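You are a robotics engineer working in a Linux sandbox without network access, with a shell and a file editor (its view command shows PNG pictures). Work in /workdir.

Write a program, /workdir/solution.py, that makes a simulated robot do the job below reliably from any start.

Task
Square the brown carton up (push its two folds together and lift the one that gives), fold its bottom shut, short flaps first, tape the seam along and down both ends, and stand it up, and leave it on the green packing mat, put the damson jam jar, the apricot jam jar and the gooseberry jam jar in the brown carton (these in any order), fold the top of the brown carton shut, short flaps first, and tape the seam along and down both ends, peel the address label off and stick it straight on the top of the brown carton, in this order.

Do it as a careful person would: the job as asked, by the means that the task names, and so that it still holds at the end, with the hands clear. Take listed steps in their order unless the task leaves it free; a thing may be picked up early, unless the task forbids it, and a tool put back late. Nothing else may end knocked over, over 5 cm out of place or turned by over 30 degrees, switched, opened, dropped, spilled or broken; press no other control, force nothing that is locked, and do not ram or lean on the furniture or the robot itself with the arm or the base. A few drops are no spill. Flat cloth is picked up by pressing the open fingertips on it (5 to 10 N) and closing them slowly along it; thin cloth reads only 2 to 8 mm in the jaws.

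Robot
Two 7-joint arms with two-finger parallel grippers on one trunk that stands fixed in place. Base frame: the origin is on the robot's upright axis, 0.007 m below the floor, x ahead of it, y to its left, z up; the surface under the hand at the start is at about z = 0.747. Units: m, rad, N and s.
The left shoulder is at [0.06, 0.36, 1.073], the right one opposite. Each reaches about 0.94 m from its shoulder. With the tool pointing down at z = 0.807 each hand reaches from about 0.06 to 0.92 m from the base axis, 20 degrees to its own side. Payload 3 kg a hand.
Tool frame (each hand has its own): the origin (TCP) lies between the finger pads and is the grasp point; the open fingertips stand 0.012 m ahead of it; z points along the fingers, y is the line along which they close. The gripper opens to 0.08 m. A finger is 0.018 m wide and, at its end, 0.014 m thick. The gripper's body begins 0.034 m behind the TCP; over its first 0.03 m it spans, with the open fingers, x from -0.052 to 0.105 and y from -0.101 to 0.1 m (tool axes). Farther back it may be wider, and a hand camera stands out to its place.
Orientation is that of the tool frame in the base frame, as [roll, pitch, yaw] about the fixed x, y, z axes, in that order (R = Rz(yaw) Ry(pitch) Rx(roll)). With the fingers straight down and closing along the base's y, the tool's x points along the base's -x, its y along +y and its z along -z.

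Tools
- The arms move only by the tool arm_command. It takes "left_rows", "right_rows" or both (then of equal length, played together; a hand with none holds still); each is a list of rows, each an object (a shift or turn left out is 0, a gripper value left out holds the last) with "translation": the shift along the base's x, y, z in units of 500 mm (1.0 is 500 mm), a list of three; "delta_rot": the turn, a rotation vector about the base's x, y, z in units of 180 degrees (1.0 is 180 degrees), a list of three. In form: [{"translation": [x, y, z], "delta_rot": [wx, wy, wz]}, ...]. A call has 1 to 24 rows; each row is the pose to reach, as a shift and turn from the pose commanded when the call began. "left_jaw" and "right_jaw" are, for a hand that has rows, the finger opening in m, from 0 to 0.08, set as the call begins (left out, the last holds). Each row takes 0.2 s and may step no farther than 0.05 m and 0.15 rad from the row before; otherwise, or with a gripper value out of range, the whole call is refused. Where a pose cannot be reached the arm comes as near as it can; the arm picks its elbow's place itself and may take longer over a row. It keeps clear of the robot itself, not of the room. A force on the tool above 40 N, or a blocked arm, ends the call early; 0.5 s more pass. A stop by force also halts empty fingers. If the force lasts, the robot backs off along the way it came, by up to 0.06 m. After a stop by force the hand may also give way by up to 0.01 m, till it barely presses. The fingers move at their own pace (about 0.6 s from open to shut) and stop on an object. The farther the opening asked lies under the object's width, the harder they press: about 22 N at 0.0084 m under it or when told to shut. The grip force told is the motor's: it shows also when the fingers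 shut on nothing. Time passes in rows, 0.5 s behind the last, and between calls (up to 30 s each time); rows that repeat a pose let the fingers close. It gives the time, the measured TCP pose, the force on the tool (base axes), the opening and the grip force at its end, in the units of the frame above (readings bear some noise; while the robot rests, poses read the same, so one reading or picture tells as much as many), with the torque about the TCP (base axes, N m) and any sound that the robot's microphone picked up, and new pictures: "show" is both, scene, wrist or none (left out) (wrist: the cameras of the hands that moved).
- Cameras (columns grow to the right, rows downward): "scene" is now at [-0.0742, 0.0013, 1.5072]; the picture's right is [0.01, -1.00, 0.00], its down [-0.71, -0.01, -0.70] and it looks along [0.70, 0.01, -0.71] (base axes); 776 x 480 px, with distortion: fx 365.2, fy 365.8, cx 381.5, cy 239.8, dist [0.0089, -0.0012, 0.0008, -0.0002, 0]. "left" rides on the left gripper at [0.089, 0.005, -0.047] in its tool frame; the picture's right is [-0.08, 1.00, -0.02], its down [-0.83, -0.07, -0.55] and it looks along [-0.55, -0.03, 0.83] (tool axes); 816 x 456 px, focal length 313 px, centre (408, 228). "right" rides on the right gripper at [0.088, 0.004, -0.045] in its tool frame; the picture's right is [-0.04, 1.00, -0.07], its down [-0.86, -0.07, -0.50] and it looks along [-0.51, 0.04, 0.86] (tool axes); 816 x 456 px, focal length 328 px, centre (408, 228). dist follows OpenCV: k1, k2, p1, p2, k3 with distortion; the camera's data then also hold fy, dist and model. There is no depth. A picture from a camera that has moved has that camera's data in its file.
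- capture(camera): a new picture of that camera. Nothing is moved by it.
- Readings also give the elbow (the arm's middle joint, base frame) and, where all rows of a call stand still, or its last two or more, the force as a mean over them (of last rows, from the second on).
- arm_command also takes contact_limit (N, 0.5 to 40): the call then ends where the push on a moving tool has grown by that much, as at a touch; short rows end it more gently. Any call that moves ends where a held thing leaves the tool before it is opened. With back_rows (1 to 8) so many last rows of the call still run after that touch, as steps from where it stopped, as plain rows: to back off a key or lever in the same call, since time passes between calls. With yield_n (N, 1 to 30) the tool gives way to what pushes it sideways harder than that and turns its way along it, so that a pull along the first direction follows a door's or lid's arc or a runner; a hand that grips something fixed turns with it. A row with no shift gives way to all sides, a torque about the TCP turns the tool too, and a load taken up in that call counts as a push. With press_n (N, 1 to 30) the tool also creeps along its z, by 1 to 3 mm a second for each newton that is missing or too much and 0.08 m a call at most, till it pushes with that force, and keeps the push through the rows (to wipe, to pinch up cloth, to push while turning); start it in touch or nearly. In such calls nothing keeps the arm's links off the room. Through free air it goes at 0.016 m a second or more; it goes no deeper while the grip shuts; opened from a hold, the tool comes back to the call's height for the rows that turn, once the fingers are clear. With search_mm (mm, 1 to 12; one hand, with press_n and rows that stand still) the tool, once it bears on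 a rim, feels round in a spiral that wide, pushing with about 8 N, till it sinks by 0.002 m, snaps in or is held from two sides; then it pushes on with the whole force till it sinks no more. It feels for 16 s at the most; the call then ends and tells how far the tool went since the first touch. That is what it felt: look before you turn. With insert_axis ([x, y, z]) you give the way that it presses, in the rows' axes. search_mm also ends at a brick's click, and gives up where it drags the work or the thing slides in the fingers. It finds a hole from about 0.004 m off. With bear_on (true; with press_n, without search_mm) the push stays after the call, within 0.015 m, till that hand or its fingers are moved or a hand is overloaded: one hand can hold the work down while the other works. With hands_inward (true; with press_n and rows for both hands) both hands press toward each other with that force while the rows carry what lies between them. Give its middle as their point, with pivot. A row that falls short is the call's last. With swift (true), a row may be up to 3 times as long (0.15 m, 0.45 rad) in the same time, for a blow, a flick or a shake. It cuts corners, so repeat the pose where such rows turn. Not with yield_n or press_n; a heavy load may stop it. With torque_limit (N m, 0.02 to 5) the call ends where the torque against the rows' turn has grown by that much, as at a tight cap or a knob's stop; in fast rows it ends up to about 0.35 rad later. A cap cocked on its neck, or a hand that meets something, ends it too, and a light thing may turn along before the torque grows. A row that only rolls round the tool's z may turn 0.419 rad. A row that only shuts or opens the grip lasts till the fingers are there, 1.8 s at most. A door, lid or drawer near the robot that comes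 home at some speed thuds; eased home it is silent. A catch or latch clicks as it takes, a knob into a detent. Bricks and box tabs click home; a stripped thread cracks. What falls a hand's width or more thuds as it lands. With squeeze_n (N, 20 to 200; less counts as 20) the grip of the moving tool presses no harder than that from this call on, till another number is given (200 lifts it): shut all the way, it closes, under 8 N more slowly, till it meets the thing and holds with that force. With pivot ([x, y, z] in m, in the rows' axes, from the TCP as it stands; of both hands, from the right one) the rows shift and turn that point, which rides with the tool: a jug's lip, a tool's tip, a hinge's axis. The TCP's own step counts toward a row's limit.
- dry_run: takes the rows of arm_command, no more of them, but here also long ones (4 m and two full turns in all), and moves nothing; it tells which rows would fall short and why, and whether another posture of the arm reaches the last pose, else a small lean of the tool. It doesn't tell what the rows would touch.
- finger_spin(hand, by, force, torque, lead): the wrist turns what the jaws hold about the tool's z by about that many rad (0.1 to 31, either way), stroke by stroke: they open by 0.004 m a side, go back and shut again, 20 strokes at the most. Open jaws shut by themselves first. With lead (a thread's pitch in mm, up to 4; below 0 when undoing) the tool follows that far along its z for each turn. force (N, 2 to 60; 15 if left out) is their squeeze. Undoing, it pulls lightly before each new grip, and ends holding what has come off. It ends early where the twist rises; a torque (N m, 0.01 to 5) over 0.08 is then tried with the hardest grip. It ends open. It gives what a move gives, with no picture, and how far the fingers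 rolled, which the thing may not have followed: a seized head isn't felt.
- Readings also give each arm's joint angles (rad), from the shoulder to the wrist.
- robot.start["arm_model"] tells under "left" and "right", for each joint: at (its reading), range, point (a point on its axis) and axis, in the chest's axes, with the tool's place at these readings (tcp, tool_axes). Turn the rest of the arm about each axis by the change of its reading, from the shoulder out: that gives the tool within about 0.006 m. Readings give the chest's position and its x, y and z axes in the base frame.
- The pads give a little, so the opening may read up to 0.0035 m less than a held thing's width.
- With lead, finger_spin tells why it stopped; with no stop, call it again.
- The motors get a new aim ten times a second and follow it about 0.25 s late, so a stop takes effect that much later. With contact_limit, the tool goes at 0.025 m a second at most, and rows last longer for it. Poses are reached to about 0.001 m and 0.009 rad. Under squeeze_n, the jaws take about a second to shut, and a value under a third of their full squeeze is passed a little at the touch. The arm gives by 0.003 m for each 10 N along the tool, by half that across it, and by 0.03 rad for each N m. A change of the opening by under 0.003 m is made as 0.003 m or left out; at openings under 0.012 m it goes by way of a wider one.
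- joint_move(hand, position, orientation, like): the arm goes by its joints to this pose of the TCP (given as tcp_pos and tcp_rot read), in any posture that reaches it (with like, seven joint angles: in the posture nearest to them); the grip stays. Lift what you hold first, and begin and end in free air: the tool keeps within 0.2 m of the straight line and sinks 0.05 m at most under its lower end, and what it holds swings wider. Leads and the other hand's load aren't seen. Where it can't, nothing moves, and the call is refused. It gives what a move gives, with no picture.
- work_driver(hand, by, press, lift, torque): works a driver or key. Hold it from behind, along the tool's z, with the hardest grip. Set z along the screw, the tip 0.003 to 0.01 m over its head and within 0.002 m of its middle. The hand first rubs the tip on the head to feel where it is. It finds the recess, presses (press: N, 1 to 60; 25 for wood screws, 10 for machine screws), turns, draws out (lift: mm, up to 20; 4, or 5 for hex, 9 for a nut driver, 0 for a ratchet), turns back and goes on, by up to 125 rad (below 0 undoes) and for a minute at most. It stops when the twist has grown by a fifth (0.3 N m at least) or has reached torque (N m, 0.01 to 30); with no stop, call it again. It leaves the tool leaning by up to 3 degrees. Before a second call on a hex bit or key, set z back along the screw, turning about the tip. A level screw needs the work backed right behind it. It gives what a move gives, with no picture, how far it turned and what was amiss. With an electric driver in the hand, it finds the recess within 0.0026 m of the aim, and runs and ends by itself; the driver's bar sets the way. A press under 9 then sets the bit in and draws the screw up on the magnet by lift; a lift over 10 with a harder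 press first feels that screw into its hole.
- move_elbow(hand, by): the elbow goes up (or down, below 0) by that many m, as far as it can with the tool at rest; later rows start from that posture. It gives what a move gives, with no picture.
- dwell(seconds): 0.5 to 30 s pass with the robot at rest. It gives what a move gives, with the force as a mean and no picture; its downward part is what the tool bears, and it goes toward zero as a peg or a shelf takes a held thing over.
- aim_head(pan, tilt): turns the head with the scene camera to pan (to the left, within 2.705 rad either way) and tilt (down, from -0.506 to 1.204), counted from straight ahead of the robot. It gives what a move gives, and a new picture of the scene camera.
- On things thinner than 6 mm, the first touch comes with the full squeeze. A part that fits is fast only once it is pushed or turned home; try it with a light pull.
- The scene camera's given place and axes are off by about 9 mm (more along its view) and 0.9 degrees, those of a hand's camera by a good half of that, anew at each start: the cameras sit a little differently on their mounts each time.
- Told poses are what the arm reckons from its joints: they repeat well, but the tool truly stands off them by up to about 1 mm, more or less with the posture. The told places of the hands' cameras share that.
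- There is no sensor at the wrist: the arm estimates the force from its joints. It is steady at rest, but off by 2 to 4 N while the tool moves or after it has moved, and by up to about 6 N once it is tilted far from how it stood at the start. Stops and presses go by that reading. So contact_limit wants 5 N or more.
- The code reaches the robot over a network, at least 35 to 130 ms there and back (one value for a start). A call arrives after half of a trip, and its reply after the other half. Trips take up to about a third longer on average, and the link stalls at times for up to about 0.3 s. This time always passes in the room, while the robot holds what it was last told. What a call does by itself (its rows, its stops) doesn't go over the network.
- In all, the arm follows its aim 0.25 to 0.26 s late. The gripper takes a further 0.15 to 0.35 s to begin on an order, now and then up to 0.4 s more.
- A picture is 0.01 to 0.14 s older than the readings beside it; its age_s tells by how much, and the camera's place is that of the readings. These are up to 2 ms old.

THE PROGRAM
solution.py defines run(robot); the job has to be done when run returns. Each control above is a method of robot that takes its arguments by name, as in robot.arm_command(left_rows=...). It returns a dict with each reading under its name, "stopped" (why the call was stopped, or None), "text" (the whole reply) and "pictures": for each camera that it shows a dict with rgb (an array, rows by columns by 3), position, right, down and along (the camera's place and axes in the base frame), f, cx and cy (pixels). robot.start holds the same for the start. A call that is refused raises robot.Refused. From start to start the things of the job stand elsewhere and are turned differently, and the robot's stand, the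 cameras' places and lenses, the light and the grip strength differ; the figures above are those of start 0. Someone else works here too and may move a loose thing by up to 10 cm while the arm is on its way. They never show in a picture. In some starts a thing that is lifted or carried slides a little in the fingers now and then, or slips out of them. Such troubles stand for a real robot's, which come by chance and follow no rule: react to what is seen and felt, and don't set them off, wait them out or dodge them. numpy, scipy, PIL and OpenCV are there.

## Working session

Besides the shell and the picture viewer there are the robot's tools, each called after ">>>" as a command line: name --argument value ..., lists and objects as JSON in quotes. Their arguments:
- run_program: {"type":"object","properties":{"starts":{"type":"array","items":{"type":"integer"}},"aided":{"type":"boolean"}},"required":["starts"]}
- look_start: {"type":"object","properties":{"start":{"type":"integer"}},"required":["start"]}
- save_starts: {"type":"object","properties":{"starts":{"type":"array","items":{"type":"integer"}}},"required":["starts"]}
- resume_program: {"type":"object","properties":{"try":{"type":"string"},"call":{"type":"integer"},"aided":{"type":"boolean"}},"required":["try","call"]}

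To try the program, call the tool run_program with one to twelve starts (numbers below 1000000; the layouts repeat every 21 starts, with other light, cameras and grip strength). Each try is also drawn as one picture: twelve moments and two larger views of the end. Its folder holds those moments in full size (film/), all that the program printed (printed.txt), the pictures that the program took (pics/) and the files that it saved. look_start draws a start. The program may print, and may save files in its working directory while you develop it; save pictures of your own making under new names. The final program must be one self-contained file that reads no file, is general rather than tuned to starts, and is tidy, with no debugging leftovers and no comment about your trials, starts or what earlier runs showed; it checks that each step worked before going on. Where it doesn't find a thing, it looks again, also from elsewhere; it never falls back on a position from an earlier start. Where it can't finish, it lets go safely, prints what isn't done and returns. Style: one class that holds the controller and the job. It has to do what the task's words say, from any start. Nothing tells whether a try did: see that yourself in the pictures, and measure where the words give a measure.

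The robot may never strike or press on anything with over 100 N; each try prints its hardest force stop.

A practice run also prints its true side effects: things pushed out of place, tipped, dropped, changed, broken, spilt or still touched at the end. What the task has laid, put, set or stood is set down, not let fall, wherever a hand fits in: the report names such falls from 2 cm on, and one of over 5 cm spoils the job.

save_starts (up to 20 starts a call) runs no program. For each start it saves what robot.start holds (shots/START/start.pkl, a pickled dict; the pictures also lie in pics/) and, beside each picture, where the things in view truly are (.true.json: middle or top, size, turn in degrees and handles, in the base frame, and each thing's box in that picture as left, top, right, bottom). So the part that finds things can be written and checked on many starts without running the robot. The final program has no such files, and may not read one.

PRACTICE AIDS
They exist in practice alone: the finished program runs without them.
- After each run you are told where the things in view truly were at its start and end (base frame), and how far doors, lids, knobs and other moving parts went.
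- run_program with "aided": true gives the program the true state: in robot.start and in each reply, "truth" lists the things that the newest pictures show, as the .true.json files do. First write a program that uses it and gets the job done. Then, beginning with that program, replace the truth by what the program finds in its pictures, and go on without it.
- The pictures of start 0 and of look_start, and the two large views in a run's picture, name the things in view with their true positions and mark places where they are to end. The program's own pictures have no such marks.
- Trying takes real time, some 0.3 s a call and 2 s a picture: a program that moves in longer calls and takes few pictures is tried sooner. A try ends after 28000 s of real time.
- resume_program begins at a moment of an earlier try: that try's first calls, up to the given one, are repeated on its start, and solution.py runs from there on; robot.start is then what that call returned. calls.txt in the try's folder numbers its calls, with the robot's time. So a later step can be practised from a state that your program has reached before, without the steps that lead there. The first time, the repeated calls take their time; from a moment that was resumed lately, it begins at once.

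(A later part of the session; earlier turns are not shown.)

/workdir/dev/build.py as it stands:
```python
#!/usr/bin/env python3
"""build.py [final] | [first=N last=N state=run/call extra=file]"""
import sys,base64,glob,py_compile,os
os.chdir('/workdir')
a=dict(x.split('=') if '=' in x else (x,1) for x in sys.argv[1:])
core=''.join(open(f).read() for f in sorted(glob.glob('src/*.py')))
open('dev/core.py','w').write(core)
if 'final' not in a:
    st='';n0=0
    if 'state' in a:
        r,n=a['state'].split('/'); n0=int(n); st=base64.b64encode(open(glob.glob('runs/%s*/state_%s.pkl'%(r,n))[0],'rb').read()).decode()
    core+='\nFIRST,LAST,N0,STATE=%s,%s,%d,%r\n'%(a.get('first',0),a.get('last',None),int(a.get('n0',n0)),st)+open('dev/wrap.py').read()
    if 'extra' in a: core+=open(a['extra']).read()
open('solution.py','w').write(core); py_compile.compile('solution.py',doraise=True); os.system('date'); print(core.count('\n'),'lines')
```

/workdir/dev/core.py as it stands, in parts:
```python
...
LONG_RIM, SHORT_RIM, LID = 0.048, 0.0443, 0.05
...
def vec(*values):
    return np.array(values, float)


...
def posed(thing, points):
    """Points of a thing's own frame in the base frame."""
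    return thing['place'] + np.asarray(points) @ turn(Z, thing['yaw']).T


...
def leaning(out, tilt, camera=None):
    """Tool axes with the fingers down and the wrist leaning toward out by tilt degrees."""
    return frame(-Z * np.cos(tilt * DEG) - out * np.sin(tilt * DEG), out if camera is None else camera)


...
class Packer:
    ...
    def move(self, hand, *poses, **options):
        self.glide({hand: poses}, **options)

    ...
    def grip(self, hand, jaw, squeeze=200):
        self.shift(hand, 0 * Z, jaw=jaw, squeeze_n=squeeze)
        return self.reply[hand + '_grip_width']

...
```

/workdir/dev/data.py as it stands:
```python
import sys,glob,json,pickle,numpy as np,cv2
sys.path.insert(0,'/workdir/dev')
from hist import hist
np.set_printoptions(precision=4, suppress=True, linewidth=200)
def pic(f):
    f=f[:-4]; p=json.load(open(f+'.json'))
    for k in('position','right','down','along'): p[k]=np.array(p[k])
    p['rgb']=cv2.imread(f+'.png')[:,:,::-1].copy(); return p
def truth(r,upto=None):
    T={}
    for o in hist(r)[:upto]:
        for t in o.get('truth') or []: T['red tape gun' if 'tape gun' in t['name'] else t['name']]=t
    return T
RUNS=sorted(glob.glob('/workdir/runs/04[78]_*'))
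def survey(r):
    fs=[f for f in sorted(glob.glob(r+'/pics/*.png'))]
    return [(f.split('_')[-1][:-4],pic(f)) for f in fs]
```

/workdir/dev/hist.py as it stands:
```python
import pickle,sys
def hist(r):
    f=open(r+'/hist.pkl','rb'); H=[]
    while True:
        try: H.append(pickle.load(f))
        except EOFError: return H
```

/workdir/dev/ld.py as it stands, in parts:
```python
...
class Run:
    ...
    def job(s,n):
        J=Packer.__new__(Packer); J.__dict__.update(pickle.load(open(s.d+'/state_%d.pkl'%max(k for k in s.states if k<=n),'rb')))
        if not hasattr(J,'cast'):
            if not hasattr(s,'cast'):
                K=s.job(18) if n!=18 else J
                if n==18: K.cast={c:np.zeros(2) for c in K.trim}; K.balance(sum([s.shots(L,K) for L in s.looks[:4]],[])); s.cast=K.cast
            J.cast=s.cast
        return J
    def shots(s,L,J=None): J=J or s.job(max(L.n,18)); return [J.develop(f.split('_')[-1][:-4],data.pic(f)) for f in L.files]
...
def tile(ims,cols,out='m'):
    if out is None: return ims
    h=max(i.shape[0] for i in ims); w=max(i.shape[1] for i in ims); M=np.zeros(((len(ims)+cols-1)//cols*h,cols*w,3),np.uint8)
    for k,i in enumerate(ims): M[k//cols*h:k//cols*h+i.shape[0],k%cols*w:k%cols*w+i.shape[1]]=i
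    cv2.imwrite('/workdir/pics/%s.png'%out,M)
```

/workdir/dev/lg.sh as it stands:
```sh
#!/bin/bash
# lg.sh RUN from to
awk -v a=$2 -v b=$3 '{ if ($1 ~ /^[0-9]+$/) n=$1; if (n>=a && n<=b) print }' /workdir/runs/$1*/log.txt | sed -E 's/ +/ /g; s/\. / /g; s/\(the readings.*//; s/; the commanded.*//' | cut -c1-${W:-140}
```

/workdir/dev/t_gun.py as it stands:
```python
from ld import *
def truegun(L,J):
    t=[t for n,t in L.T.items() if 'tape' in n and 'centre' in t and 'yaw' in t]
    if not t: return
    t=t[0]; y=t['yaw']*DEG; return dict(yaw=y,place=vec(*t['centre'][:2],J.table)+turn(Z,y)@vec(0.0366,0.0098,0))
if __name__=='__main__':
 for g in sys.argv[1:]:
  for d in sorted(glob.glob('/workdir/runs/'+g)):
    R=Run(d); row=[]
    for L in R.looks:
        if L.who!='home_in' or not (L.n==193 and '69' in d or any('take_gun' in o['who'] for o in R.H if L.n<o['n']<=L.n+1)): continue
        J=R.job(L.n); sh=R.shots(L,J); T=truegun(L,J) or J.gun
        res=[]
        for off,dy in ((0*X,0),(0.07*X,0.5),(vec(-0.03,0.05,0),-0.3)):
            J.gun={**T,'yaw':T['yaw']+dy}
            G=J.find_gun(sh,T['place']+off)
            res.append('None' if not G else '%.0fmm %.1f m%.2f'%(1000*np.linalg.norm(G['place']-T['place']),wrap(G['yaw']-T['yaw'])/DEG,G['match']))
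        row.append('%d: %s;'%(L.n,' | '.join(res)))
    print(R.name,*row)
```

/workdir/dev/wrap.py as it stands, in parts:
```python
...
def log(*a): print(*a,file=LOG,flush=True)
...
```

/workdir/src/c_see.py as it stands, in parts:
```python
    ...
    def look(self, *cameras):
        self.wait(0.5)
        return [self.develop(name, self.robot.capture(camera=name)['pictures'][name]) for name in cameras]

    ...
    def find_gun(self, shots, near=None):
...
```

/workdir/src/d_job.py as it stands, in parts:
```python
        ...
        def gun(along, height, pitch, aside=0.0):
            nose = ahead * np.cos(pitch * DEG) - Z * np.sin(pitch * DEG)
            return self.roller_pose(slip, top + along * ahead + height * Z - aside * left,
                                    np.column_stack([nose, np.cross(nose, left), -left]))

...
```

```bash
cd /workdir/dev; ./lg.sh 059_start69 528 600 | head -60; ./lg.sh 059_start70 575 640 | head -40; ls ../runs/059_start69/film
```

```text
528 == inspect upright [ 0.68 -0.075 0.791] yaw -2.5 ang 89.9 [89 90 88 90 90 90 90 90.] match 0.89
 TRUE err [-0 -0.8 0.5] rpy [ 0 0 177.7] ang 89.9 [nan nan 90 90 90 90 90 90.]
 cover 1.0
528 #### STEP 8 stick the label on
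529 t831 swing<hover:254 L[0.629 0.218 0.953] F[1 2 0] w0.0796 
530 t832 hover<home_in:1273 L[0.639 0.217 0.903] F[2 1 0] w0.0396 
531 t833 wait<look:206 L[0.639 0.217 0.903] F[2 1 0] w0.0396 R[ 0.66 -0.315 1.082] F[-1 0 0] w0.0800 
 homed label [0.698 0.215 0.817] -5.6 0.85 [([0.698, 0.215, 0.816], -95.0)]
534 t835 peel_label<act:1277 L[0.617 0.219 0.843] F[3 1 1] w0.0396 
535 t837 peel_label<act:1278 L[0.66 0.216 0.826] F[3 1 0] w0.0396 
536 t838 grip<peel_label:198 L[0.658 0.216 0.826] F[-3 3 0] w0.0118 
537 t839 grip<peel_label:198 L[0.66 0.215 0.829] F[0 1 6] w0.0004 
538 t845 peel_label<act:1281 L[0.674 0.214 0.896] F[1 1 0] w0.0004 
539 t847 peel_label<act:1281 L[0.679 0.214 0.922] F[2 2 1] w0.0004 
540 t852 lay_label<act:1285 L[ 0.682 -0.043 0.941] F[2 1 0] w0.0004 
541 t853 lay_label<act:1285 L[ 0.681 -0.042 0.925] F[1 1 0] w0.0004 
542 t857 lay_label<act:1287 L[ 0.654 -0.041 0.871] F[2 1 2] w0.0004 
543 t858 grip<lay_label:198 L[ 0.653 -0.042 0.871] F[1 1 0] w0.0204 
544 t861 lay_label<act:1289 L[ 0.634 -0.041 0.9 ] F[ 0 1 -1] w0.0204 
545 t864 lay_label<act:1290 L[ 0.633 -0.041 1.01 ] F[ 1 -1 -1] w0.0204 
546 t866 swing<stand_by:254 L[0.659 0.165 1.081] F[0 0 0] w0.0204 
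547 t867 swing<stand_by:254 R[ 0.66 -0.315 1.082] F[-1 0 -1] w0.0800 
548 t868 inspect<inspect:678 L[0.66 0.165 1.081] F[0 1 0] w0.0800 R[ 0.66 -0.315 1.082] F[-1 -1 -1] w0.0800 
549 t869 wait<look:206 L[0.66 0.165 1.081] F[0 1 0] w0.0800 R[ 0.66 -0.315 1.082] F[-1 0 -1] w0.0800 
552 == inspect upright [ 0.679 -0.075 0.791] yaw -2.5 ang 89.8 [88 90 88 90 90 90 90 90.] match 0.89
 TRUE err [-0.5 -0.7 0.6] rpy [ -0.1 0 177.6] ang 89.9 [90 nan nan nan 90 90 90 90.]
553 t874 swing<hover:254 L[0.628 0.219 0.953] F[3 0 0] w0.0800 
554 t876 hover<home_in:1273 L[0.638 0.218 0.904] F[3 1 0] w0.0400 
555 t877 wait<look:206 L[0.638 0.218 0.904] F[3 1 0] w0.0400 R[ 0.66 -0.315 1.082] F[0 1 0] w0.0800 
558 t878 home_in<home_in:660 L[0.639 0.217 0.963] F[1 0 1] w0.0400 
559 t879 grip<let_go:198 L[0.639 0.217 0.964] F[0 0 1] w0.0540 
560 t880 let_go<home_in:274 L[0.623 0.214 1.021] F[2 2 0] w0.0540 
561 t881 grip<let_go:198 R[ 0.66 -0.315 1.082] F[0 0 0] w0.0800 
562 t882 let_go<home_in:274 R[ 0.659 -0.32 1.101] F[ 1 0 -1] w0.0800 
563 t886 swing<tour:254 L[0.5 0.42 1.1 ] F[0 0 1] w0.0540 
564 t888 swing<tour:254 R[ 0.5 -0.42 1.1 ] F[0 1 0] w0.0800 
565 t889 wait<look:206 L[0.5 0.42 1.1 ] F[0 0 2] w0.0540 R[ 0.5 -0.42 1.1 ] F[ 0 1 -1] w0.0800 
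569 t893 tour<seek:637 L[0.559 0.189 1.03 ] F[-1 1 -1] w0.0800 R[ 0.561 -0.191 1.03 ] F[ 0 0 -1] w0.0800 
570 t894 wait<look:206 L[0.559 0.189 1.03 ] F[ 0 1 -1] w0.0800 R[ 0.561 -0.191 1.03 ] F[ 0 0 -1] w0.0800 
573 t899 tour<seek:637 L[0.68 0.24 1.03] F[-1 0 2] w0.0800 R[ 0.68 -0.239 1.03 ] F[0 0 0] w0.0800 
574 t900 wait<look:206 L[0.68 0.239 1.03 ] F[-1 0 2] w0.0800 R[ 0.68 -0.24 1.03] F[0 0 0] w0.0800 
577 t903 tour<seek:637 L[0.64 0.24 1.08] F[-2 -1 -1] w0.0800 R[ 0.64 -0.24 1.08] F[ 2 0 -1] w0.0800 
578 t904 wait<look:206 L[0.64 0.24 1.08] F[-1 1 -1] w0.0800 R[ 0.64 -0.24 1.08] F[1 0 0] w0.0800 
581 t908 swing<tour:254 L[0.46 0.46 1.14] F[0 0 0] w0.0800 
582 t910 swing<tour:254 R[ 0.459 -0.461 1.14 ] F[1 0 0] w0.0800 
583 t911 wait<look:206 L[0.46 0.46 1.14] F[-1 0 0] w0.0800 R[ 0.46 -0.46 1.14] F[0 0 0] w0.0800 
587 t914 tour<seek:637 L[0.52 0.229 1.07 ] F[0 1 2] w0.0800 R[ 0.52 -0.229 1.07 ] F[ 0 1 -1] w0.0800 
588 t915 wait<look:206 L[0.52 0.23 1.07] F[-2 0 2] w0.0800 R[ 0.52 -0.23 1.071] F[-1 1 -1] w0.0800 
591 t920 tour<seek:637 L[0.64 0.281 1.07 ] F[-1 0 -1] w0.0800 R[ 0.64 -0.28 1.07] F[-1 0 0] w0.0800 
592 t921 wait<look:206 L[0.64 0.28 1.07] F[-1 0 0] w0.0800 R[ 0.64 -0.28 1.07] F[ 0 -1 0] w0.0800 
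595 t924 tour<seek:637 L[0.6 0.28 1.12] F[ 0 -1 1] w0.0800 R[ 0.6 -0.28 1.12] F[1 0 0] w0.0800 
596 t925 wait<look:206 L[0.6 0.28 1.12] F[ 0 -1 1] w0.0800 R[ 0.6 -0.28 1.12] F[0 0 0] w0.0800 
599 t929 swing<tour:254 L[0.42 0.5 1.18] F[0 0 1] w0.0800 
600 t931 swing<tour:254 R[ 0.42 -0.5 1.18] F[ 1 1 -2] w0.0800 
577 == inspect upright [ 0.716 -0.076 0.796] yaw -1.9 ang 89.7 [89 90 88 90 90 90 90 90.] match 0.85
 TRUE err [-0.7 0.2 0.3] rpy [ 0.1 -0 178.1] ang 89.6 [nan nan 90 nan 90 90 90 90.]
 cover 1.0
577 #### STEP 8 stick the label on
578 t926 swing<hover:254 L[0.742 0.33 0.957] F[0 0 1] w0.0800 
579 t927 hover<home_in:1273 L[0.753 0.332 0.908] F[-3 0 0] w0.0400 
580 t928 wait<look:206 L[0.752 0.332 0.908] F[-3 -1 0] w0.0400 R[ 0.697 -0.315 1.086] F[-1 2 1] w0.0800 
 homed label [0.809 0.343 0.822] 9.0 0.87 [([0.81, 0.343, 0.821], -81.0)]
583 t930 peel_label<act:1277 L[0.731 0.328 0.847] F[-1 1 1] w0.0400 
584 t932 peel_label<act:1278 L[0.772 0.335 0.831] F[-2 -2 2] w0.0400 
585 t933 grip<peel_label:198 L[0.771 0.335 0.831] F[-7 -2 1] w0.0122 
586 t934 grip<peel_label:198 L[0.773 0.335 0.834] F[-3 -2 6] w0.0004 
587 t940 peel_label<act:1281 L[0.786 0.337 0.901] F[-2 -1 -1] w0.0004 
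588 t942 peel_label<act:1281 L[0.792 0.338 0.928] F[-2 0 0] w0.0004 
589 t947 lay_label<act:1285 L[0.735 0.045 0.976] F[-1 1 0] w0.0004 
590 t950 lay_label<act:1285 L[ 0.718 -0.044 0.93 ] F[-1 -2 0] w0.0004 
591 t954 lay_label<act:1287 L[ 0.69 -0.042 0.875] F[ 3 -2 0] w0.0004 
592 t955 grip<lay_label:198 L[ 0.689 -0.042 0.876] F[ 0 -2 0] w0.0204 
593 t958 lay_label<act:1289 L[ 0.67 -0.042 0.905] F[-2 0 0] w0.0204 
594 t960 lay_label<act:1290 L[ 0.67 -0.042 1.015] F[0 0 1] w0.0204 
595 t963 swing<stand_by:254 L[0.696 0.164 1.086] F[ 0 -2 1] w0.0204 
596 t963 swing<stand_by:254 R[ 0.697 -0.315 1.086] F[-1 2 -1] w0.0800 
597 t965 inspect<inspect:678 L[0.696 0.164 1.086] F[ 0 -2 1] w0.0796 R[ 0.697 -0.315 1.086] F[-1 2 -1] w0.0800 
598 t966 wait<look:206 L[0.696 0.164 1.086] F[ 0 -2 1] w0.0796 R[ 0.697 -0.315 1.086] F[-1 2 -1] w0.0800 
601 == inspect upright [ 0.715 -0.075 0.796] yaw -1.4 ang 89.7 [89 90 88 90 90 90 90 90.] match 0.81
 TRUE err [-0.8 -0 0.3] rpy [ 0 0 178.6] ang 89.6 [nan nan nan nan 90 90 90 90.]
602 t969 stick_label:1310 L[ 0.72 -0.036 0.887] F[-2 -2 1] w0.0000 
603 t972 stick_label:1312 L[ 0.72 -0.036 0.866] F[ 1 -2 2] w0.0000 
604 t974 stick_label:1312 L[ 0.72 -0.019 0.865] F[-1 0 -1] w0.0000 
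605 t977 stick_label:1312 L[ 0.719 -0.054 0.866] F[ 2 -1 1] w0.0000 
606 t980 stick_label:1312 L[ 0.748 -0.037 0.865] F[ 0 -3 2] w0.0000 
607 t982 stick_label:1312 L[ 0.748 -0.019 0.865] F[ 0 -2 0] w0.0000 
608 t985 stick_label:1312 L[ 0.747 -0.056 0.866] F[-2 -3 2] w0.0000 
609 t988 stick_label:1312 L[ 0.691 -0.036 0.865] F[-1 -2 0] w0.0000 
610 t990 stick_label:1312 L[ 0.692 -0.017 0.866] F[ 1 -2 3] w0.0000 
611 t993 stick_label:1312 L[ 0.69 -0.053 0.865] F[0 0 0] w0.0000 
612 t994 stick_label:1313 L[ 0.691 -0.053 1.005] F[1 0 0] w0.0000 
613 t996 swing<stand_by:254 L[0.695 0.164 1.086] F[ 2 -2 2] w0.0000 
614 t997 swing<stand_by:254 R[ 0.695 -0.316 1.086] F[-2 1 1] w0.0800 
615 t999 inspect<inspect:678 L[0.695 0.164 1.086] F[ 2 -1 2] w0.0800 R[ 0.695 -0.316 1.086] F[-2 1 1] w0.0800 
00_0s.png
01_73s.png
02_168s.png
03_264s.png
04_407s.png
05_480s.png
06_576s.png
07_692s.png
08_736s.png
09_826s.png
10_889s.png
11_952s.png
```

```bash
cd /workdir/dev; export OMP_NUM_THREADS=1; cat > _a.py <<'E'
from t_gun import *
R=Run('059_start69'); L=R.look(193); J=R.job(193); sh=R.shots(L,J); G=J.find_gun(sh,J.gun['place']); print(G,truegun(L,J))
for r,n in (('059_start69',532),('059_start69',550),('059_start70',599),('059_start70',617)):
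    R=Run(r); L=R.look(n); print(r,L.n,[t for k,t in L.T.items() if 'label' in k and 'feeder' not in k])
R=Run('059_start69'); L=R.look(550); R2=Run('059_start70'); L2=R2.look(599)
tile([cv2.imread(f) for f in L.files[:2]+L2.files[1:]],2)
E
python _a.py
cat > x1.py <<'E'
def custom(d):
    pose = partial(d.label_pose, {**d.box, 'place': posed(d.box, vec(0, 0.035, LID))})
    d.move('right',(posed(d.box,vec(0,-0.2,LID+0.09)),leaning(-Y,62,-Z)))
    def snap():
        d.look('right'); log('   ',[t for k,t in d.robot.T.items() if 'label' in k and 'feeder' not in k])
    snap()
    for st in ((0.005, 0.056, 50),(-0.01, 0.038, 50),(-0.02, 0.021, 50)):
        d.move('left',pose(*st),step=0.004); snap()
    d.grip('left',0.02); snap()
    for st in ((-0.03, 0.03, 50),(-0.04, 0.05, 50),(-0.04,0.09,50)):
        d.move('left',pose(*st),step=0.003); snap()
E
./build.py state=059_start69/528 n0=541 extra=dev/x1.py
```

```text
{'place': array([ 0.835, -0.38 ,  0.741]), 'yaw': np.float64(0.6882843663787818), 'score': np.float64(0.738453276047261), 'match': np.float64(0.6286919831223629)} {'yaw': 0.6806784082777885, 'place': array([ 0.837, -0.38 ,  0.741])}
059_start69 533 [{'name': 'address label', 'centre': [0.698, 0.215, 0.816], 'size': [0.058, 0.087, 0.0], 'yaw': -95.0, 'tilt': 0, 'foot_top_z': [0.815, 0.817]}]
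059_start69 552 [{'name': 'address label', 'centre': [0.62, 0.154, 1.044], 'size': [0.058, 0.087, 0.0], 'yaw': -90.0, 'tilt': 90, 'foot_top_z': [0.992, 1.095]}]
059_start70 601 [{'name': 'address label', 'centre': [0.72, -0.04, 0.846], 'size': [0.058, 0.087, 0.0], 'yaw': -91.0, 'tilt': 0, 'foot_top_z': [0.846, 0.846]}]
059_start70 619 [{'name': 'address label', 'centre': [0.72, -0.04, 0.846], 'size': [0.058, 0.087, 0.0], 'yaw': -91.0, 'tilt': 0, 'foot_top_z': [0.846, 0.846]}]
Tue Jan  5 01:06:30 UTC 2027
1467 lines
```

View /workdir/pics/m.png

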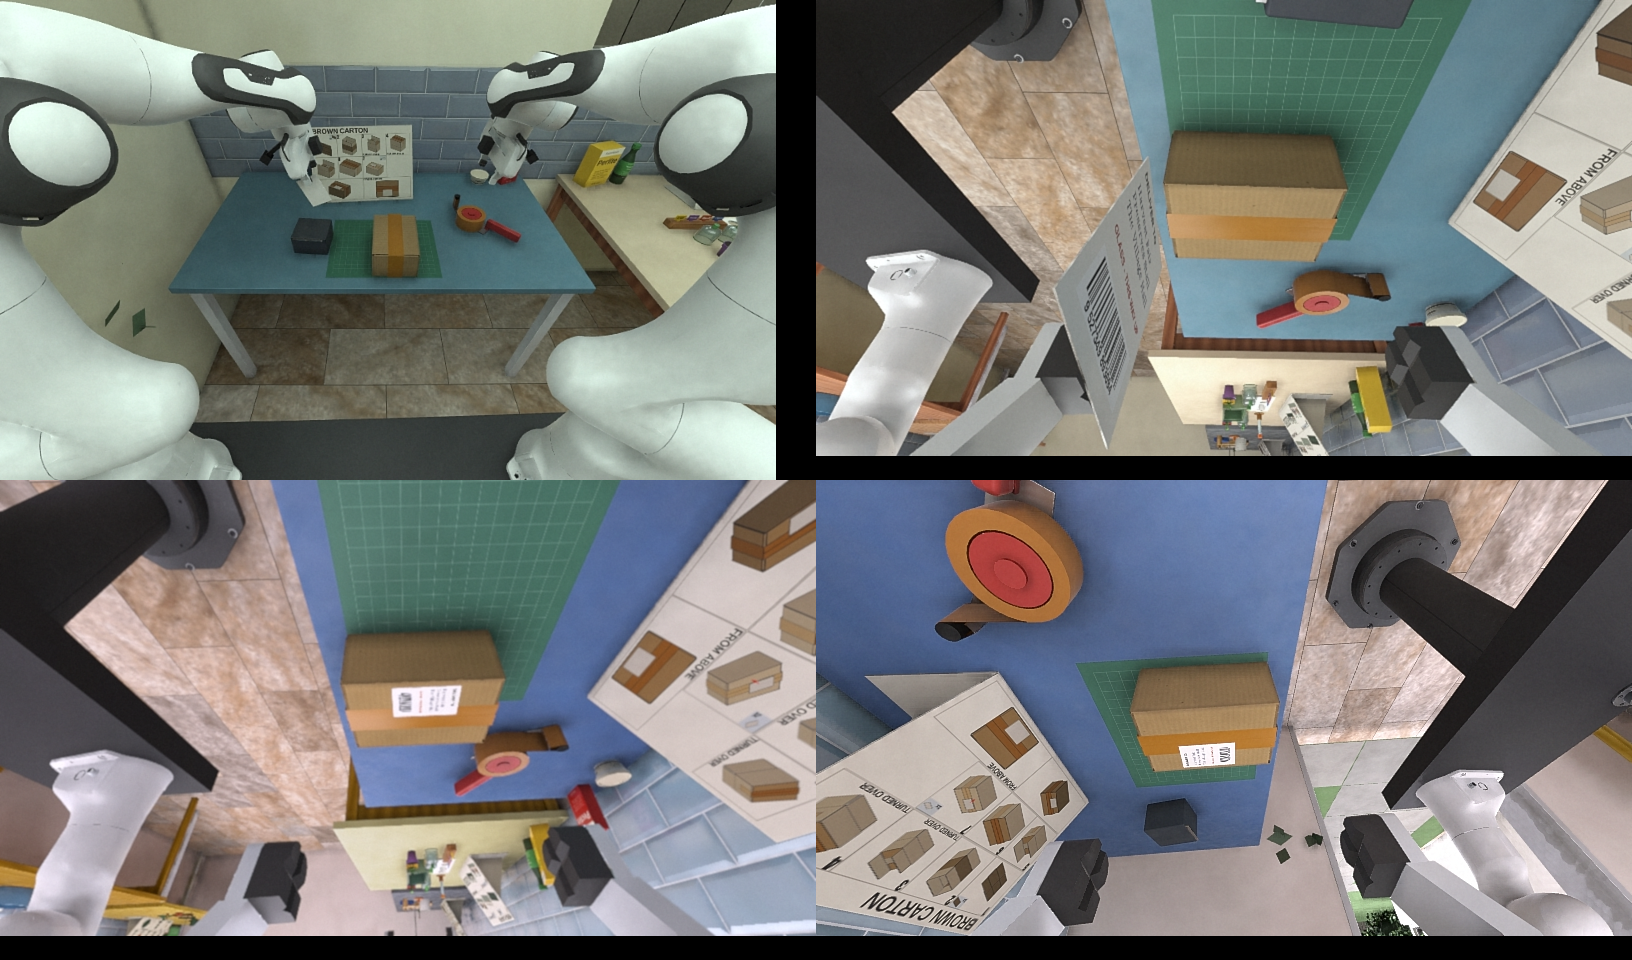

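>>> resume_program --try "059_start69" --call 541 --aided true

```text
start 69: the program ran to its end; ended at 878 s after 24 calls; force stops 1, the hardest at 43 N; side effects: none; picture: runs/060_start69/film.png
truly, at the start (base frame, m): brown carton middle [0.746, -0.003, 0.743], turned -95.0 degrees; green packing mat top [0.725, -0.038, 0.741], turned -91.0 degrees; damson jam jar middle [0.557, -0.114, 0.772], turned 89.0 degrees; brown carton inside top [0.704, 0.001, 0.814], turned -95.0 degrees; apricot jam jar middle [0.664, -0.269, 0.772], turned -26.0 degrees; gooseberry jam jar middle [0.908, -0.211, 0.772], turned -105.0 degrees; address label middle [0.698, 0.215, 0.816], turned -95.0 degrees; brown carton back bottom flap middle [0.651, -0.135, 0.752], turned to 0.0 degrees (shut 90.0, open 0.0); label feeder middle [0.737, 0.211, 0.778], turned -95.0 degrees; brown carton back wall middle [0.734, -0.142, 0.752], turned to 178.0 degrees (shut 90.0, open 0.0); brown carton left bottom flap middle [0.669, 0.034, 0.749], turned to 0.0 degrees (shut 90.0, open 0.0); brown carton front bottom flap middle [0.662, 0.004, 0.743], turned to 0.0 degrees (shut 90.0, open 0.0); brown carton left wall middle [0.748, 0.027, 0.749], turned to 2.0 degrees (shut 90.0, open 0.0); brown carton back top flap middle [0.818, -0.149, 0.752], turned to 0.0 degrees (shut 90.0, open 0.0); red tape gun middle [0.815, -0.411, 0.77], turned 39.0 degrees; brown carton left top flap middle [0.828, 0.02, 0.749], turned to 0.0 degrees (shut 90.0, open 0.0)
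truly, at the end (base frame, m): brown carton middle [0.682, -0.002, 0.791], turned -2.0 degrees; green packing mat top [0.725, -0.038, 0.741], turned -91.0 degrees; damson jam jar middle [0.621, -0.053, 0.779], turned 116.0 degrees; brown carton inside top [0.679, -0.073, 0.749], turned -2.0 degrees; apricot jam jar middle [0.678, -0.096, 0.776], turned -1.0 degrees; gooseberry jam jar middle [0.729, -0.056, 0.779], turned -83.0 degrees; address label middle [0.683, -0.04, 0.841], turned -92.0 degrees; brown carton left top flap middle [0.613, -0.071, 0.835], turned to 89.9 degrees (shut 90.0, open 0.0); brown carton front top flap middle [0.68, -0.037, 0.839], turned to 90.3 degrees (shut 90.0, open 0.0); brown carton back top flap middle [0.677, -0.11, 0.839], turned to 90.2 degrees (shut 90.0, open 0.0); brown carton left wall middle [0.577, -0.07, 0.791], turned to 89.9 degrees (shut 90.0, open 0.0); brown carton back wall middle [0.676, -0.145, 0.791], turned to 90.1 degrees (shut 90.0, open 0.0); brown carton left bottom flap middle [0.613, -0.071, 0.746], turned to 89.7 degrees (shut 90.0, open 0.0); brown carton front bottom flap middle [0.68, -0.037, 0.743], turned to 90.0 degrees (shut 90.0, open 0.0); brown carton right wall middle [0.781, -0.078, 0.791], turned to 89.9 degrees (shut 90.0, open 0.0); brown carton back bottom flap middle [0.677, -0.11, 0.743], turned to 90.0 degrees (shut 90.0, open 0.0)
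truly, parts that move: brown carton back bottom flap turns from 90 (shut) to 0 (open) degrees: 0 at the start, -0.3 to 90.5 on the way, 90 at the end; brown carton back wall turns from 90 (shut) to 0 (open) degrees: 178 at the start, 45 to 178 on the way, 90.1 at the end; brown carton left bottom flap turns from 90 (shut) to 0 (open) degrees: 0 at the start, 0 to 155.9 on the way, 89.7 at the end; brown carton front bottom flap turns from 90 (shut) to 0 (open) degrees: 0 at the start, 0 to 90.6 on the way, 90 at the end; brown carton left wall turns from 90 (shut) to 0 (open) degrees: 2 at the start, 2 to 135 on the way, 89.9 at the end; brown carton back top flap turns from 90 (shut) to 0 (open) degrees: 0 at the start, -103.8 to 90.3 on the way, 90.2 at the end; brown carton left top flap turns from 90 (shut) to 0 (open) degrees: 0 at the start, -105.2 to 90.1 on the way, 89.9 at the end; brown carton front top flap turns from 90 (shut) to 0 (open) degrees: 0 at the start, -103.7 to 90.3 on the way, 90.3 at the end
```

```bash
cd /workdir/dev; export OMP_NUM_THREADS=1; grep -o "centre.*" ../runs/060_start69/log.txt | sed "s/'size': [^]]*],//"; cat > _a.py <<'E'
from ld import *
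R=Run(sys.argv[1]); tile([cv2.resize(cv2.imread(L.files[0]),None,fx=.6,fy=.6,interpolation=cv2.INTER_AREA) for L in R.looks],3)
E
python _a.py 060_start69
```

```text
centre': [0.706, -0.04, 0.893],  'yaw': -93.0, 'tilt': 54, 'foot_top_z': [0.858, 0.928]}]
centre': [0.704, -0.042, 0.875],  'yaw': -93.0, 'tilt': 52, 'foot_top_z': [0.841, 0.909]}]
centre': [0.697, -0.041, 0.866],  'yaw': -93.0, 'tilt': 34, 'foot_top_z': [0.841, 0.891]}]
centre': [0.689, -0.041, 0.857],  'yaw': -93.0, 'tilt': 17, 'foot_top_z': [0.841, 0.874]}]
centre': [0.685, -0.04, 0.854],  'yaw': -92.0, 'tilt': 19, 'foot_top_z': [0.841, 0.867]}]
centre': [0.685, -0.04, 0.853],  'yaw': -92.0, 'tilt': 17, 'foot_top_z': [0.841, 0.865]}]
centre': [0.683, -0.04, 0.841],  'yaw': -92.0, 'tilt': 0, 'foot_top_z': [0.841, 0.841]}]
centre': [0.683, -0.04, 0.841],  'yaw': -92.0, 'tilt': 0, 'foot_top_z': [0.841, 0.841]}]
```

View /workdir/pics/m.png

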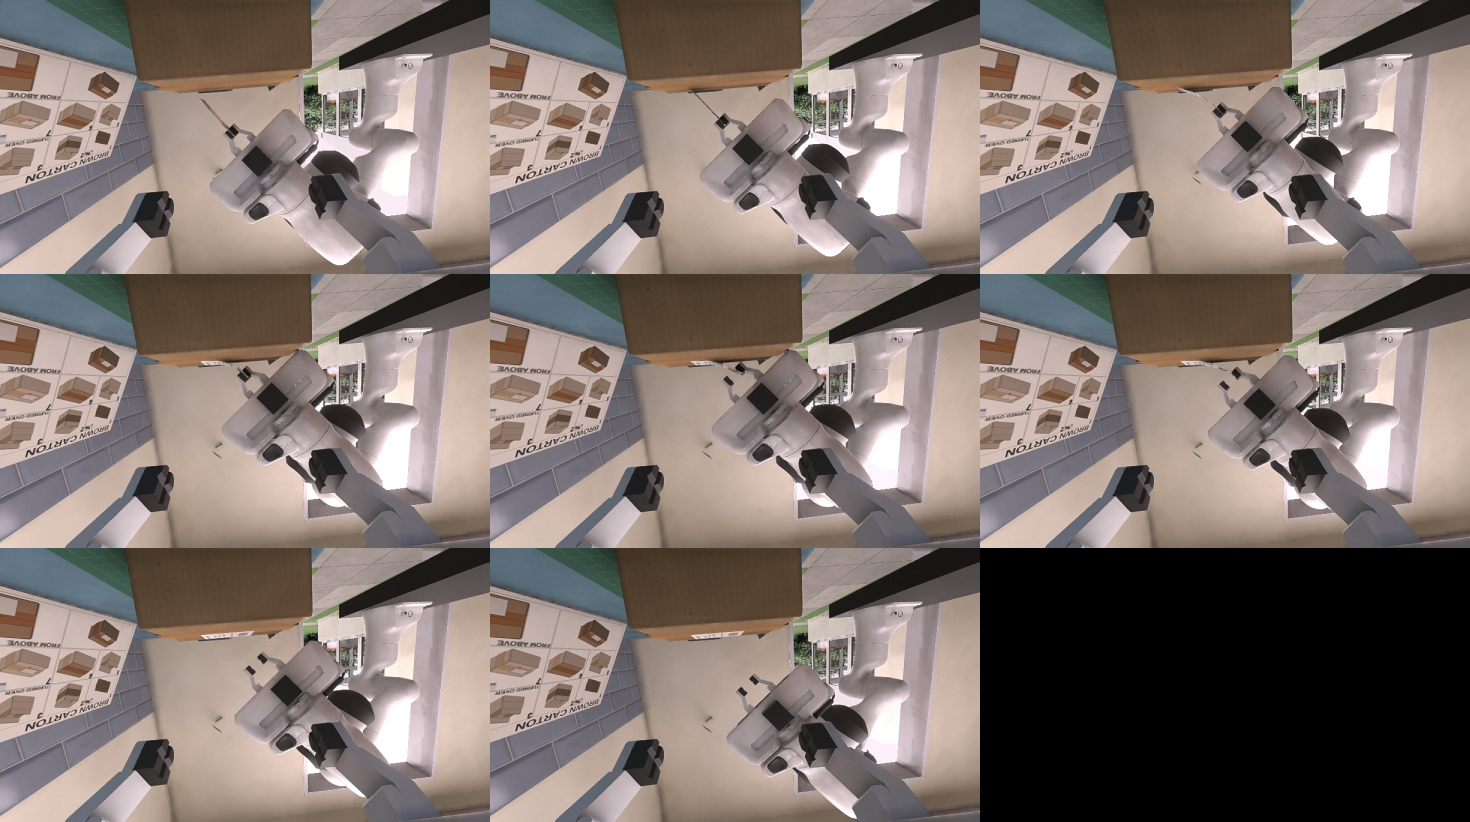

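```bash
cd /workdir/dev; cat > x1.py <<'E'
def custom(d):
    pose = partial(d.label_pose, {**d.box, 'place': posed(d.box, vec(0, 0.035, LID))})
    d.move('right',(posed(d.box,vec(0.01,-0.16,LID+0.09)),leaning(-Y,62,-Z)))
    def snap():
        d.look('right'); log('   ',[t for k,t in d.robot.T.items() if 'label' in k and 'feeder' not in k])
    d.move('left', pose(0.005, 0.056, 50), pose(-0.01, 0.038, 50), pose(-0.02, 0.021, 50), step=0.004)
    d.grip('left',0.02)
    d.move('left', pose(-0.03, 0.03, 50), pose(-0.04, 0.05, 50), step=0.003)
    snap()
    d.move('left', pose(-0.04, 0.16, 50), step=0.015); snap()
E
./build.py state=059_start69/528 n0=541 extra=dev/x1.py
```

```text
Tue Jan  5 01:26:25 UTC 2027
1466 lines
```

>>> resume_program --try "059_start69" --call 541 --aided true

```text
start 69: the program ran to its end; ended at 868 s after 9 calls; force stops 0; side effects: none; picture: runs/061_start69/film.png
truly, at the start (base frame, m): brown carton middle [0.746, -0.003, 0.743], turned -95.0 degrees; green packing mat top [0.725, -0.038, 0.741], turned -91.0 degrees; damson jam jar middle [0.557, -0.114, 0.772], turned 89.0 degrees; brown carton inside top [0.704, 0.001, 0.814], turned -95.0 degrees; apricot jam jar middle [0.664, -0.269, 0.772], turned -26.0 degrees; gooseberry jam jar middle [0.908, -0.211, 0.772], turned -105.0 degrees; address label middle [0.698, 0.215, 0.816], turned -95.0 degrees; brown carton back bottom flap middle [0.651, -0.135, 0.752], turned to 0.0 degrees (shut 90.0, open 0.0); label feeder middle [0.737, 0.211, 0.778], turned -95.0 degrees; brown carton back wall middle [0.734, -0.142, 0.752], turned to 178.0 degrees (shut 90.0, open 0.0); brown carton left bottom flap middle [0.669, 0.034, 0.749], turned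 to 0.0 degrees (shut 90.0, open 0.0); brown carton front bottom flap middle [0.662, 0.004, 0.743], turned to 0.0 degrees (shut 90.0, open 0.0); brown carton left wall middle [0.748, 0.027, 0.749], turned to 2.0 degrees (shut 90.0, open 0.0); brown carton back top flap middle [0.818, -0.149, 0.752], turned to 0.0 degrees (shut 90.0, open 0.0); red tape gun middle [0.815, -0.411, 0.77], turned 39.0 degrees; brown carton left top flap middle [0.828, 0.02, 0.749], turned to 0.0 degrees (shut 90.0, open 0.0)
truly, at the end (base frame, m): brown carton middle [0.683, -0.002, 0.791], turned -2.0 degrees; address label middle [0.678, -0.04, 0.841], turned -90.0 degrees; brown carton back top flap middle [0.678, -0.11, 0.839], turned to 90.3 degrees (shut 90.0, open 0.0); brown carton back wall middle [0.677, -0.146, 0.791], turned to 90.1 degrees (shut 90.0, open 0.0); brown carton front top flap middle [0.681, -0.038, 0.839], turned to 90.3 degrees (shut 90.0, open 0.0); brown carton left top flap middle [0.614, -0.071, 0.835], turned to 89.9 degrees (shut 90.0, open 0.0); brown carton right top flap middle [0.746, -0.077, 0.835], turned to 89.9 degrees (shut 90.0, open 0.0); brown carton left wall middle [0.578, -0.07, 0.791], turned to 89.9 degrees (shut 90.0, open 0.0); brown carton right wall middle [0.781, -0.078, 0.791], turned to 89.9 degrees (shut 90.0, open 0.0); red tape gun middle [0.822, -0.41, 0.77], turned 43.0 degrees; label feeder middle [0.737, 0.211, 0.778], turned -95.0 degrees
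truly, parts that move: brown carton back bottom flap turns from 90 (shut) to 0 (open) degrees: 0 at the start, 0 to 0 on the way, 0 at the end; brown carton back wall turns from 90 (shut) to 0 (open) degrees: 178 at the start, 90.1 to 178 on the way, 90.1 at the end; brown carton left bottom flap turns from 90 (shut) to 0 (open) degrees: 0 at the start, 0 to 0 on the way, 0 at the end; brown carton front bottom flap turns from 90 (shut) to 0 (open) degrees: 0 at the start, 0 to 0 on the way, 0 at the end; brown carton left wall turns from 90 (shut) to 0 (open) degrees: 2 at the start, 2 to 89.9 on the way, 89.9 at the end; brown carton back top flap turns from 90 (shut) to 0 (open) degrees: 0 at the start, 0 to 90.3 on the way, 90.3 at the end; brown carton left top flap turns from 90 (shut) to 0 (open) degrees: 0 at the start, 0 to 90 on the way, 89.9 at the end; brown carton front top flap turns from 90 (shut) to 0 (open) degrees: 90.3 at the start, 90.3 to 90.3 on the way, 90.3 at the end
```

```bash
cd /workdir/dev; grep -o "centre.*" ../runs/061_start69/log.txt | sed "s/'size': [^]]*],//"
```

```text
centre': [0.678, -0.04, 0.841],  'yaw': -90.0, 'tilt': 0, 'foot_top_z': [0.84, 0.841]}]
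centre': [0.678, -0.04, 0.841],  'yaw': -90.0, 'tilt': 0, 'foot_top_z': [0.84, 0.841]}]
```

```bash
cd /workdir/dev; cat > x1.py <<'E'
def custom(d):
    pose = partial(d.label_pose, {**d.box, 'place': posed(d.box, vec(0, 0.035, LID))}, slope=60)
    d.move('right',(posed(d.box,vec(0.01,-0.17,LID+0.09)),leaning(-Y,62,-Z)))
    def snap(tag):
        d.look('right'); t=[t for k,t in d.robot.T.items() if 'label' in k and 'feeder' not in k]; log('   ',t,tag); return t[0]
    way=[(0.014,0.075),(0.014,0.062),(0,0.048),(-0.009,0.034),(-0.011,0.028),(-0.0135,0.022),(-0.0155,0.017),(-0.017,0.012)]
    for k in range(4,9):
        d.move('left',pose(0.014,0.09),step=0.015)
        d.move('left', *[pose(*w) for w in way[:k]], step=0.004); snap(way[k-1])
        d.grip('left',0.014); h=way[k-1][1]
        d.move('left', pose(-0.035, h+0.006), pose(-0.05, h+0.023), step=0.003)
        d.move('left', pose(-0.04, 0.1), step=0.01)
        if snap('up')['tilt']<5: break
        d.grip('left',0,squeeze=20)
E
./build.py state=059_start69/528 n0=541 extra=dev/x1.py
```

```text
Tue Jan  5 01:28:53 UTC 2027
1470 lines
```

>>> resume_program --try "059_start69" --call 541 --aided true

```text
start 69: the program ran to its end; ended at 942 s after 51 calls; force stops 0; side effects: none; picture: runs/062_start69/film.png
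truly, at the start (base frame, m): brown carton middle [0.746, -0.003, 0.743], turned -95.0 degrees; green packing mat top [0.725, -0.038, 0.741], turned -91.0 degrees; damson jam jar middle [0.557, -0.114, 0.772], turned 89.0 degrees; brown carton inside top [0.704, 0.001, 0.814], turned -95.0 degrees; apricot jam jar middle [0.664, -0.269, 0.772], turned -26.0 degrees; gooseberry jam jar middle [0.908, -0.211, 0.772], turned -105.0 degrees; address label middle [0.698, 0.215, 0.816], turned -95.0 degrees; brown carton back bottom flap middle [0.651, -0.135, 0.752], turned to 0.0 degrees (shut 90.0, open 0.0); label feeder middle [0.737, 0.211, 0.778], turned -95.0 degrees; brown carton back wall middle [0.734, -0.142, 0.752], turned to 178.0 degrees (shut 90.0, open 0.0); brown carton left bottom flap middle [0.669, 0.034, 0.749], turned to 0.0 degrees (shut 90.0, open 0.0); brown carton front bottom flap middle [0.662, 0.004, 0.743], turned to 0.0 degrees (shut 90.0, open 0.0); brown carton left wall middle [0.748, 0.027, 0.749], turned to 2.0 degrees (shut 90.0, open 0.0); brown carton back top flap middle [0.818, -0.149, 0.752], turned to 0.0 degrees (shut 90.0, open 0.0); red tape gun middle [0.815, -0.411, 0.77], turned 39.0 degrees; brown carton left top flap middle [0.828, 0.02, 0.749], turned to 0.0 degrees (shut 90.0, open 0.0)
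truly, at the end (base frame, m): brown carton middle [0.682, -0.002, 0.791], turned -3.0 degrees; address label middle [0.688, -0.04, 0.841], turned -91.0 degrees; brown carton front top flap middle [0.681, -0.038, 0.839], turned to 90.2 degrees (shut 90.0, open 0.0); brown carton left top flap middle [0.613, -0.071, 0.835], turned to 89.8 degrees (shut 90.0, open 0.0); brown carton back top flap middle [0.678, -0.11, 0.839], turned to 90.1 degrees (shut 90.0, open 0.0); brown carton right top flap middle [0.745, -0.077, 0.835], turned to 89.8 degrees (shut 90.0, open 0.0); brown carton back wall middle [0.676, -0.146, 0.791], turned to 90.1 degrees (shut 90.0, open 0.0); brown carton left wall middle [0.578, -0.069, 0.791], turned to 89.9 degrees (shut 90.0, open 0.0); brown carton right wall middle [0.781, -0.079, 0.791], turned to 89.9 degrees (shut 90.0, open 0.0); red tape gun middle [0.822, -0.41, 0.77], turned 43.0 degrees; label feeder middle [0.737, 0.211, 0.778], turned -95.0 degrees
truly, parts that move: brown carton back bottom flap turns from 90 (shut) to 0 (open) degrees: 0 at the start, 0 to 0 on the way, 0 at the end; brown carton back wall turns from 90 (shut) to 0 (open) degrees: 178 at the start, 90.1 to 178 on the way, 90.1 at the end; brown carton left bottom flap turns from 90 (shut) to 0 (open) degrees: 0 at the start, 0 to 0 on the way, 0 at the end; brown carton front bottom flap turns from 90 (shut) to 0 (open) degrees: 0 at the start, 0 to 0 on the way, 0 at the end; brown carton left wall turns from 90 (shut) to 0 (open) degrees: 2 at the start, 2 to 89.9 on the way, 89.9 at the end; brown carton back top flap turns from 90 (shut) to 0 (open) degrees: 0 at the start, 0 to 90.3 on the way, 90.1 at the end; brown carton left top flap turns from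 90 (shut) to 0 (open) degrees: 0 at the start, 0 to 90 on the way, 89.8 at the end; brown carton front top flap turns from 90 (shut) to 0 (open) degrees: 90.3 at the start, 90.2 to 90.3 on the way, 90.2 at the end
```

```bash
cd /workdir/dev; grep -o "centre.*" ../runs/062_start69/log.txt | sed "s/'size': [^]]*],//"; grep '!' ../runs/062_start69/log.txt
```

```text
centre': [0.699, -0.041, 0.865],  'yaw': -93.0, 'tilt': 32, 'foot_top_z': [0.841, 0.888]}] (-0.009, 0.034)
centre': [0.647, -0.041, 0.912],  'yaw': -94.0, 'tilt': 64, 'foot_top_z': [0.871, 0.952]}] up
centre': [0.697, -0.043, 0.862],  'yaw': -94.0, 'tilt': 26, 'foot_top_z': [0.841, 0.883]}] (-0.011, 0.028)
centre': [0.647, -0.042, 0.912],  'yaw': -95.0, 'tilt': 64, 'foot_top_z': [0.871, 0.952]}] up
centre': [0.696, -0.044, 0.859],  'yaw': -95.0, 'tilt': 18, 'foot_top_z': [0.841, 0.878]}] (-0.0135, 0.022)
centre': [0.648, -0.044, 0.911],  'yaw': -96.0, 'tilt': 64, 'foot_top_z': [0.87, 0.953]}] up
centre': [0.694, -0.045, 0.856],  'yaw': -95.0, 'tilt': 7, 'foot_top_z': [0.841, 0.872]}] (-0.0155, 0.017)
centre': [0.649, -0.037, 0.91],  'yaw': -91.0, 'tilt': 64, 'foot_top_z': [0.87, 0.95]}] up
centre': [0.695, -0.04, 0.855],  'yaw': -91.0, 'tilt': 2, 'foot_top_z': [0.841, 0.868]}] (-0.017, 0.012)
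centre': [0.688, -0.04, 0.841],  'yaw': -91.0, 'tilt': 0, 'foot_top_z': [0.841, 0.841]}] up
```

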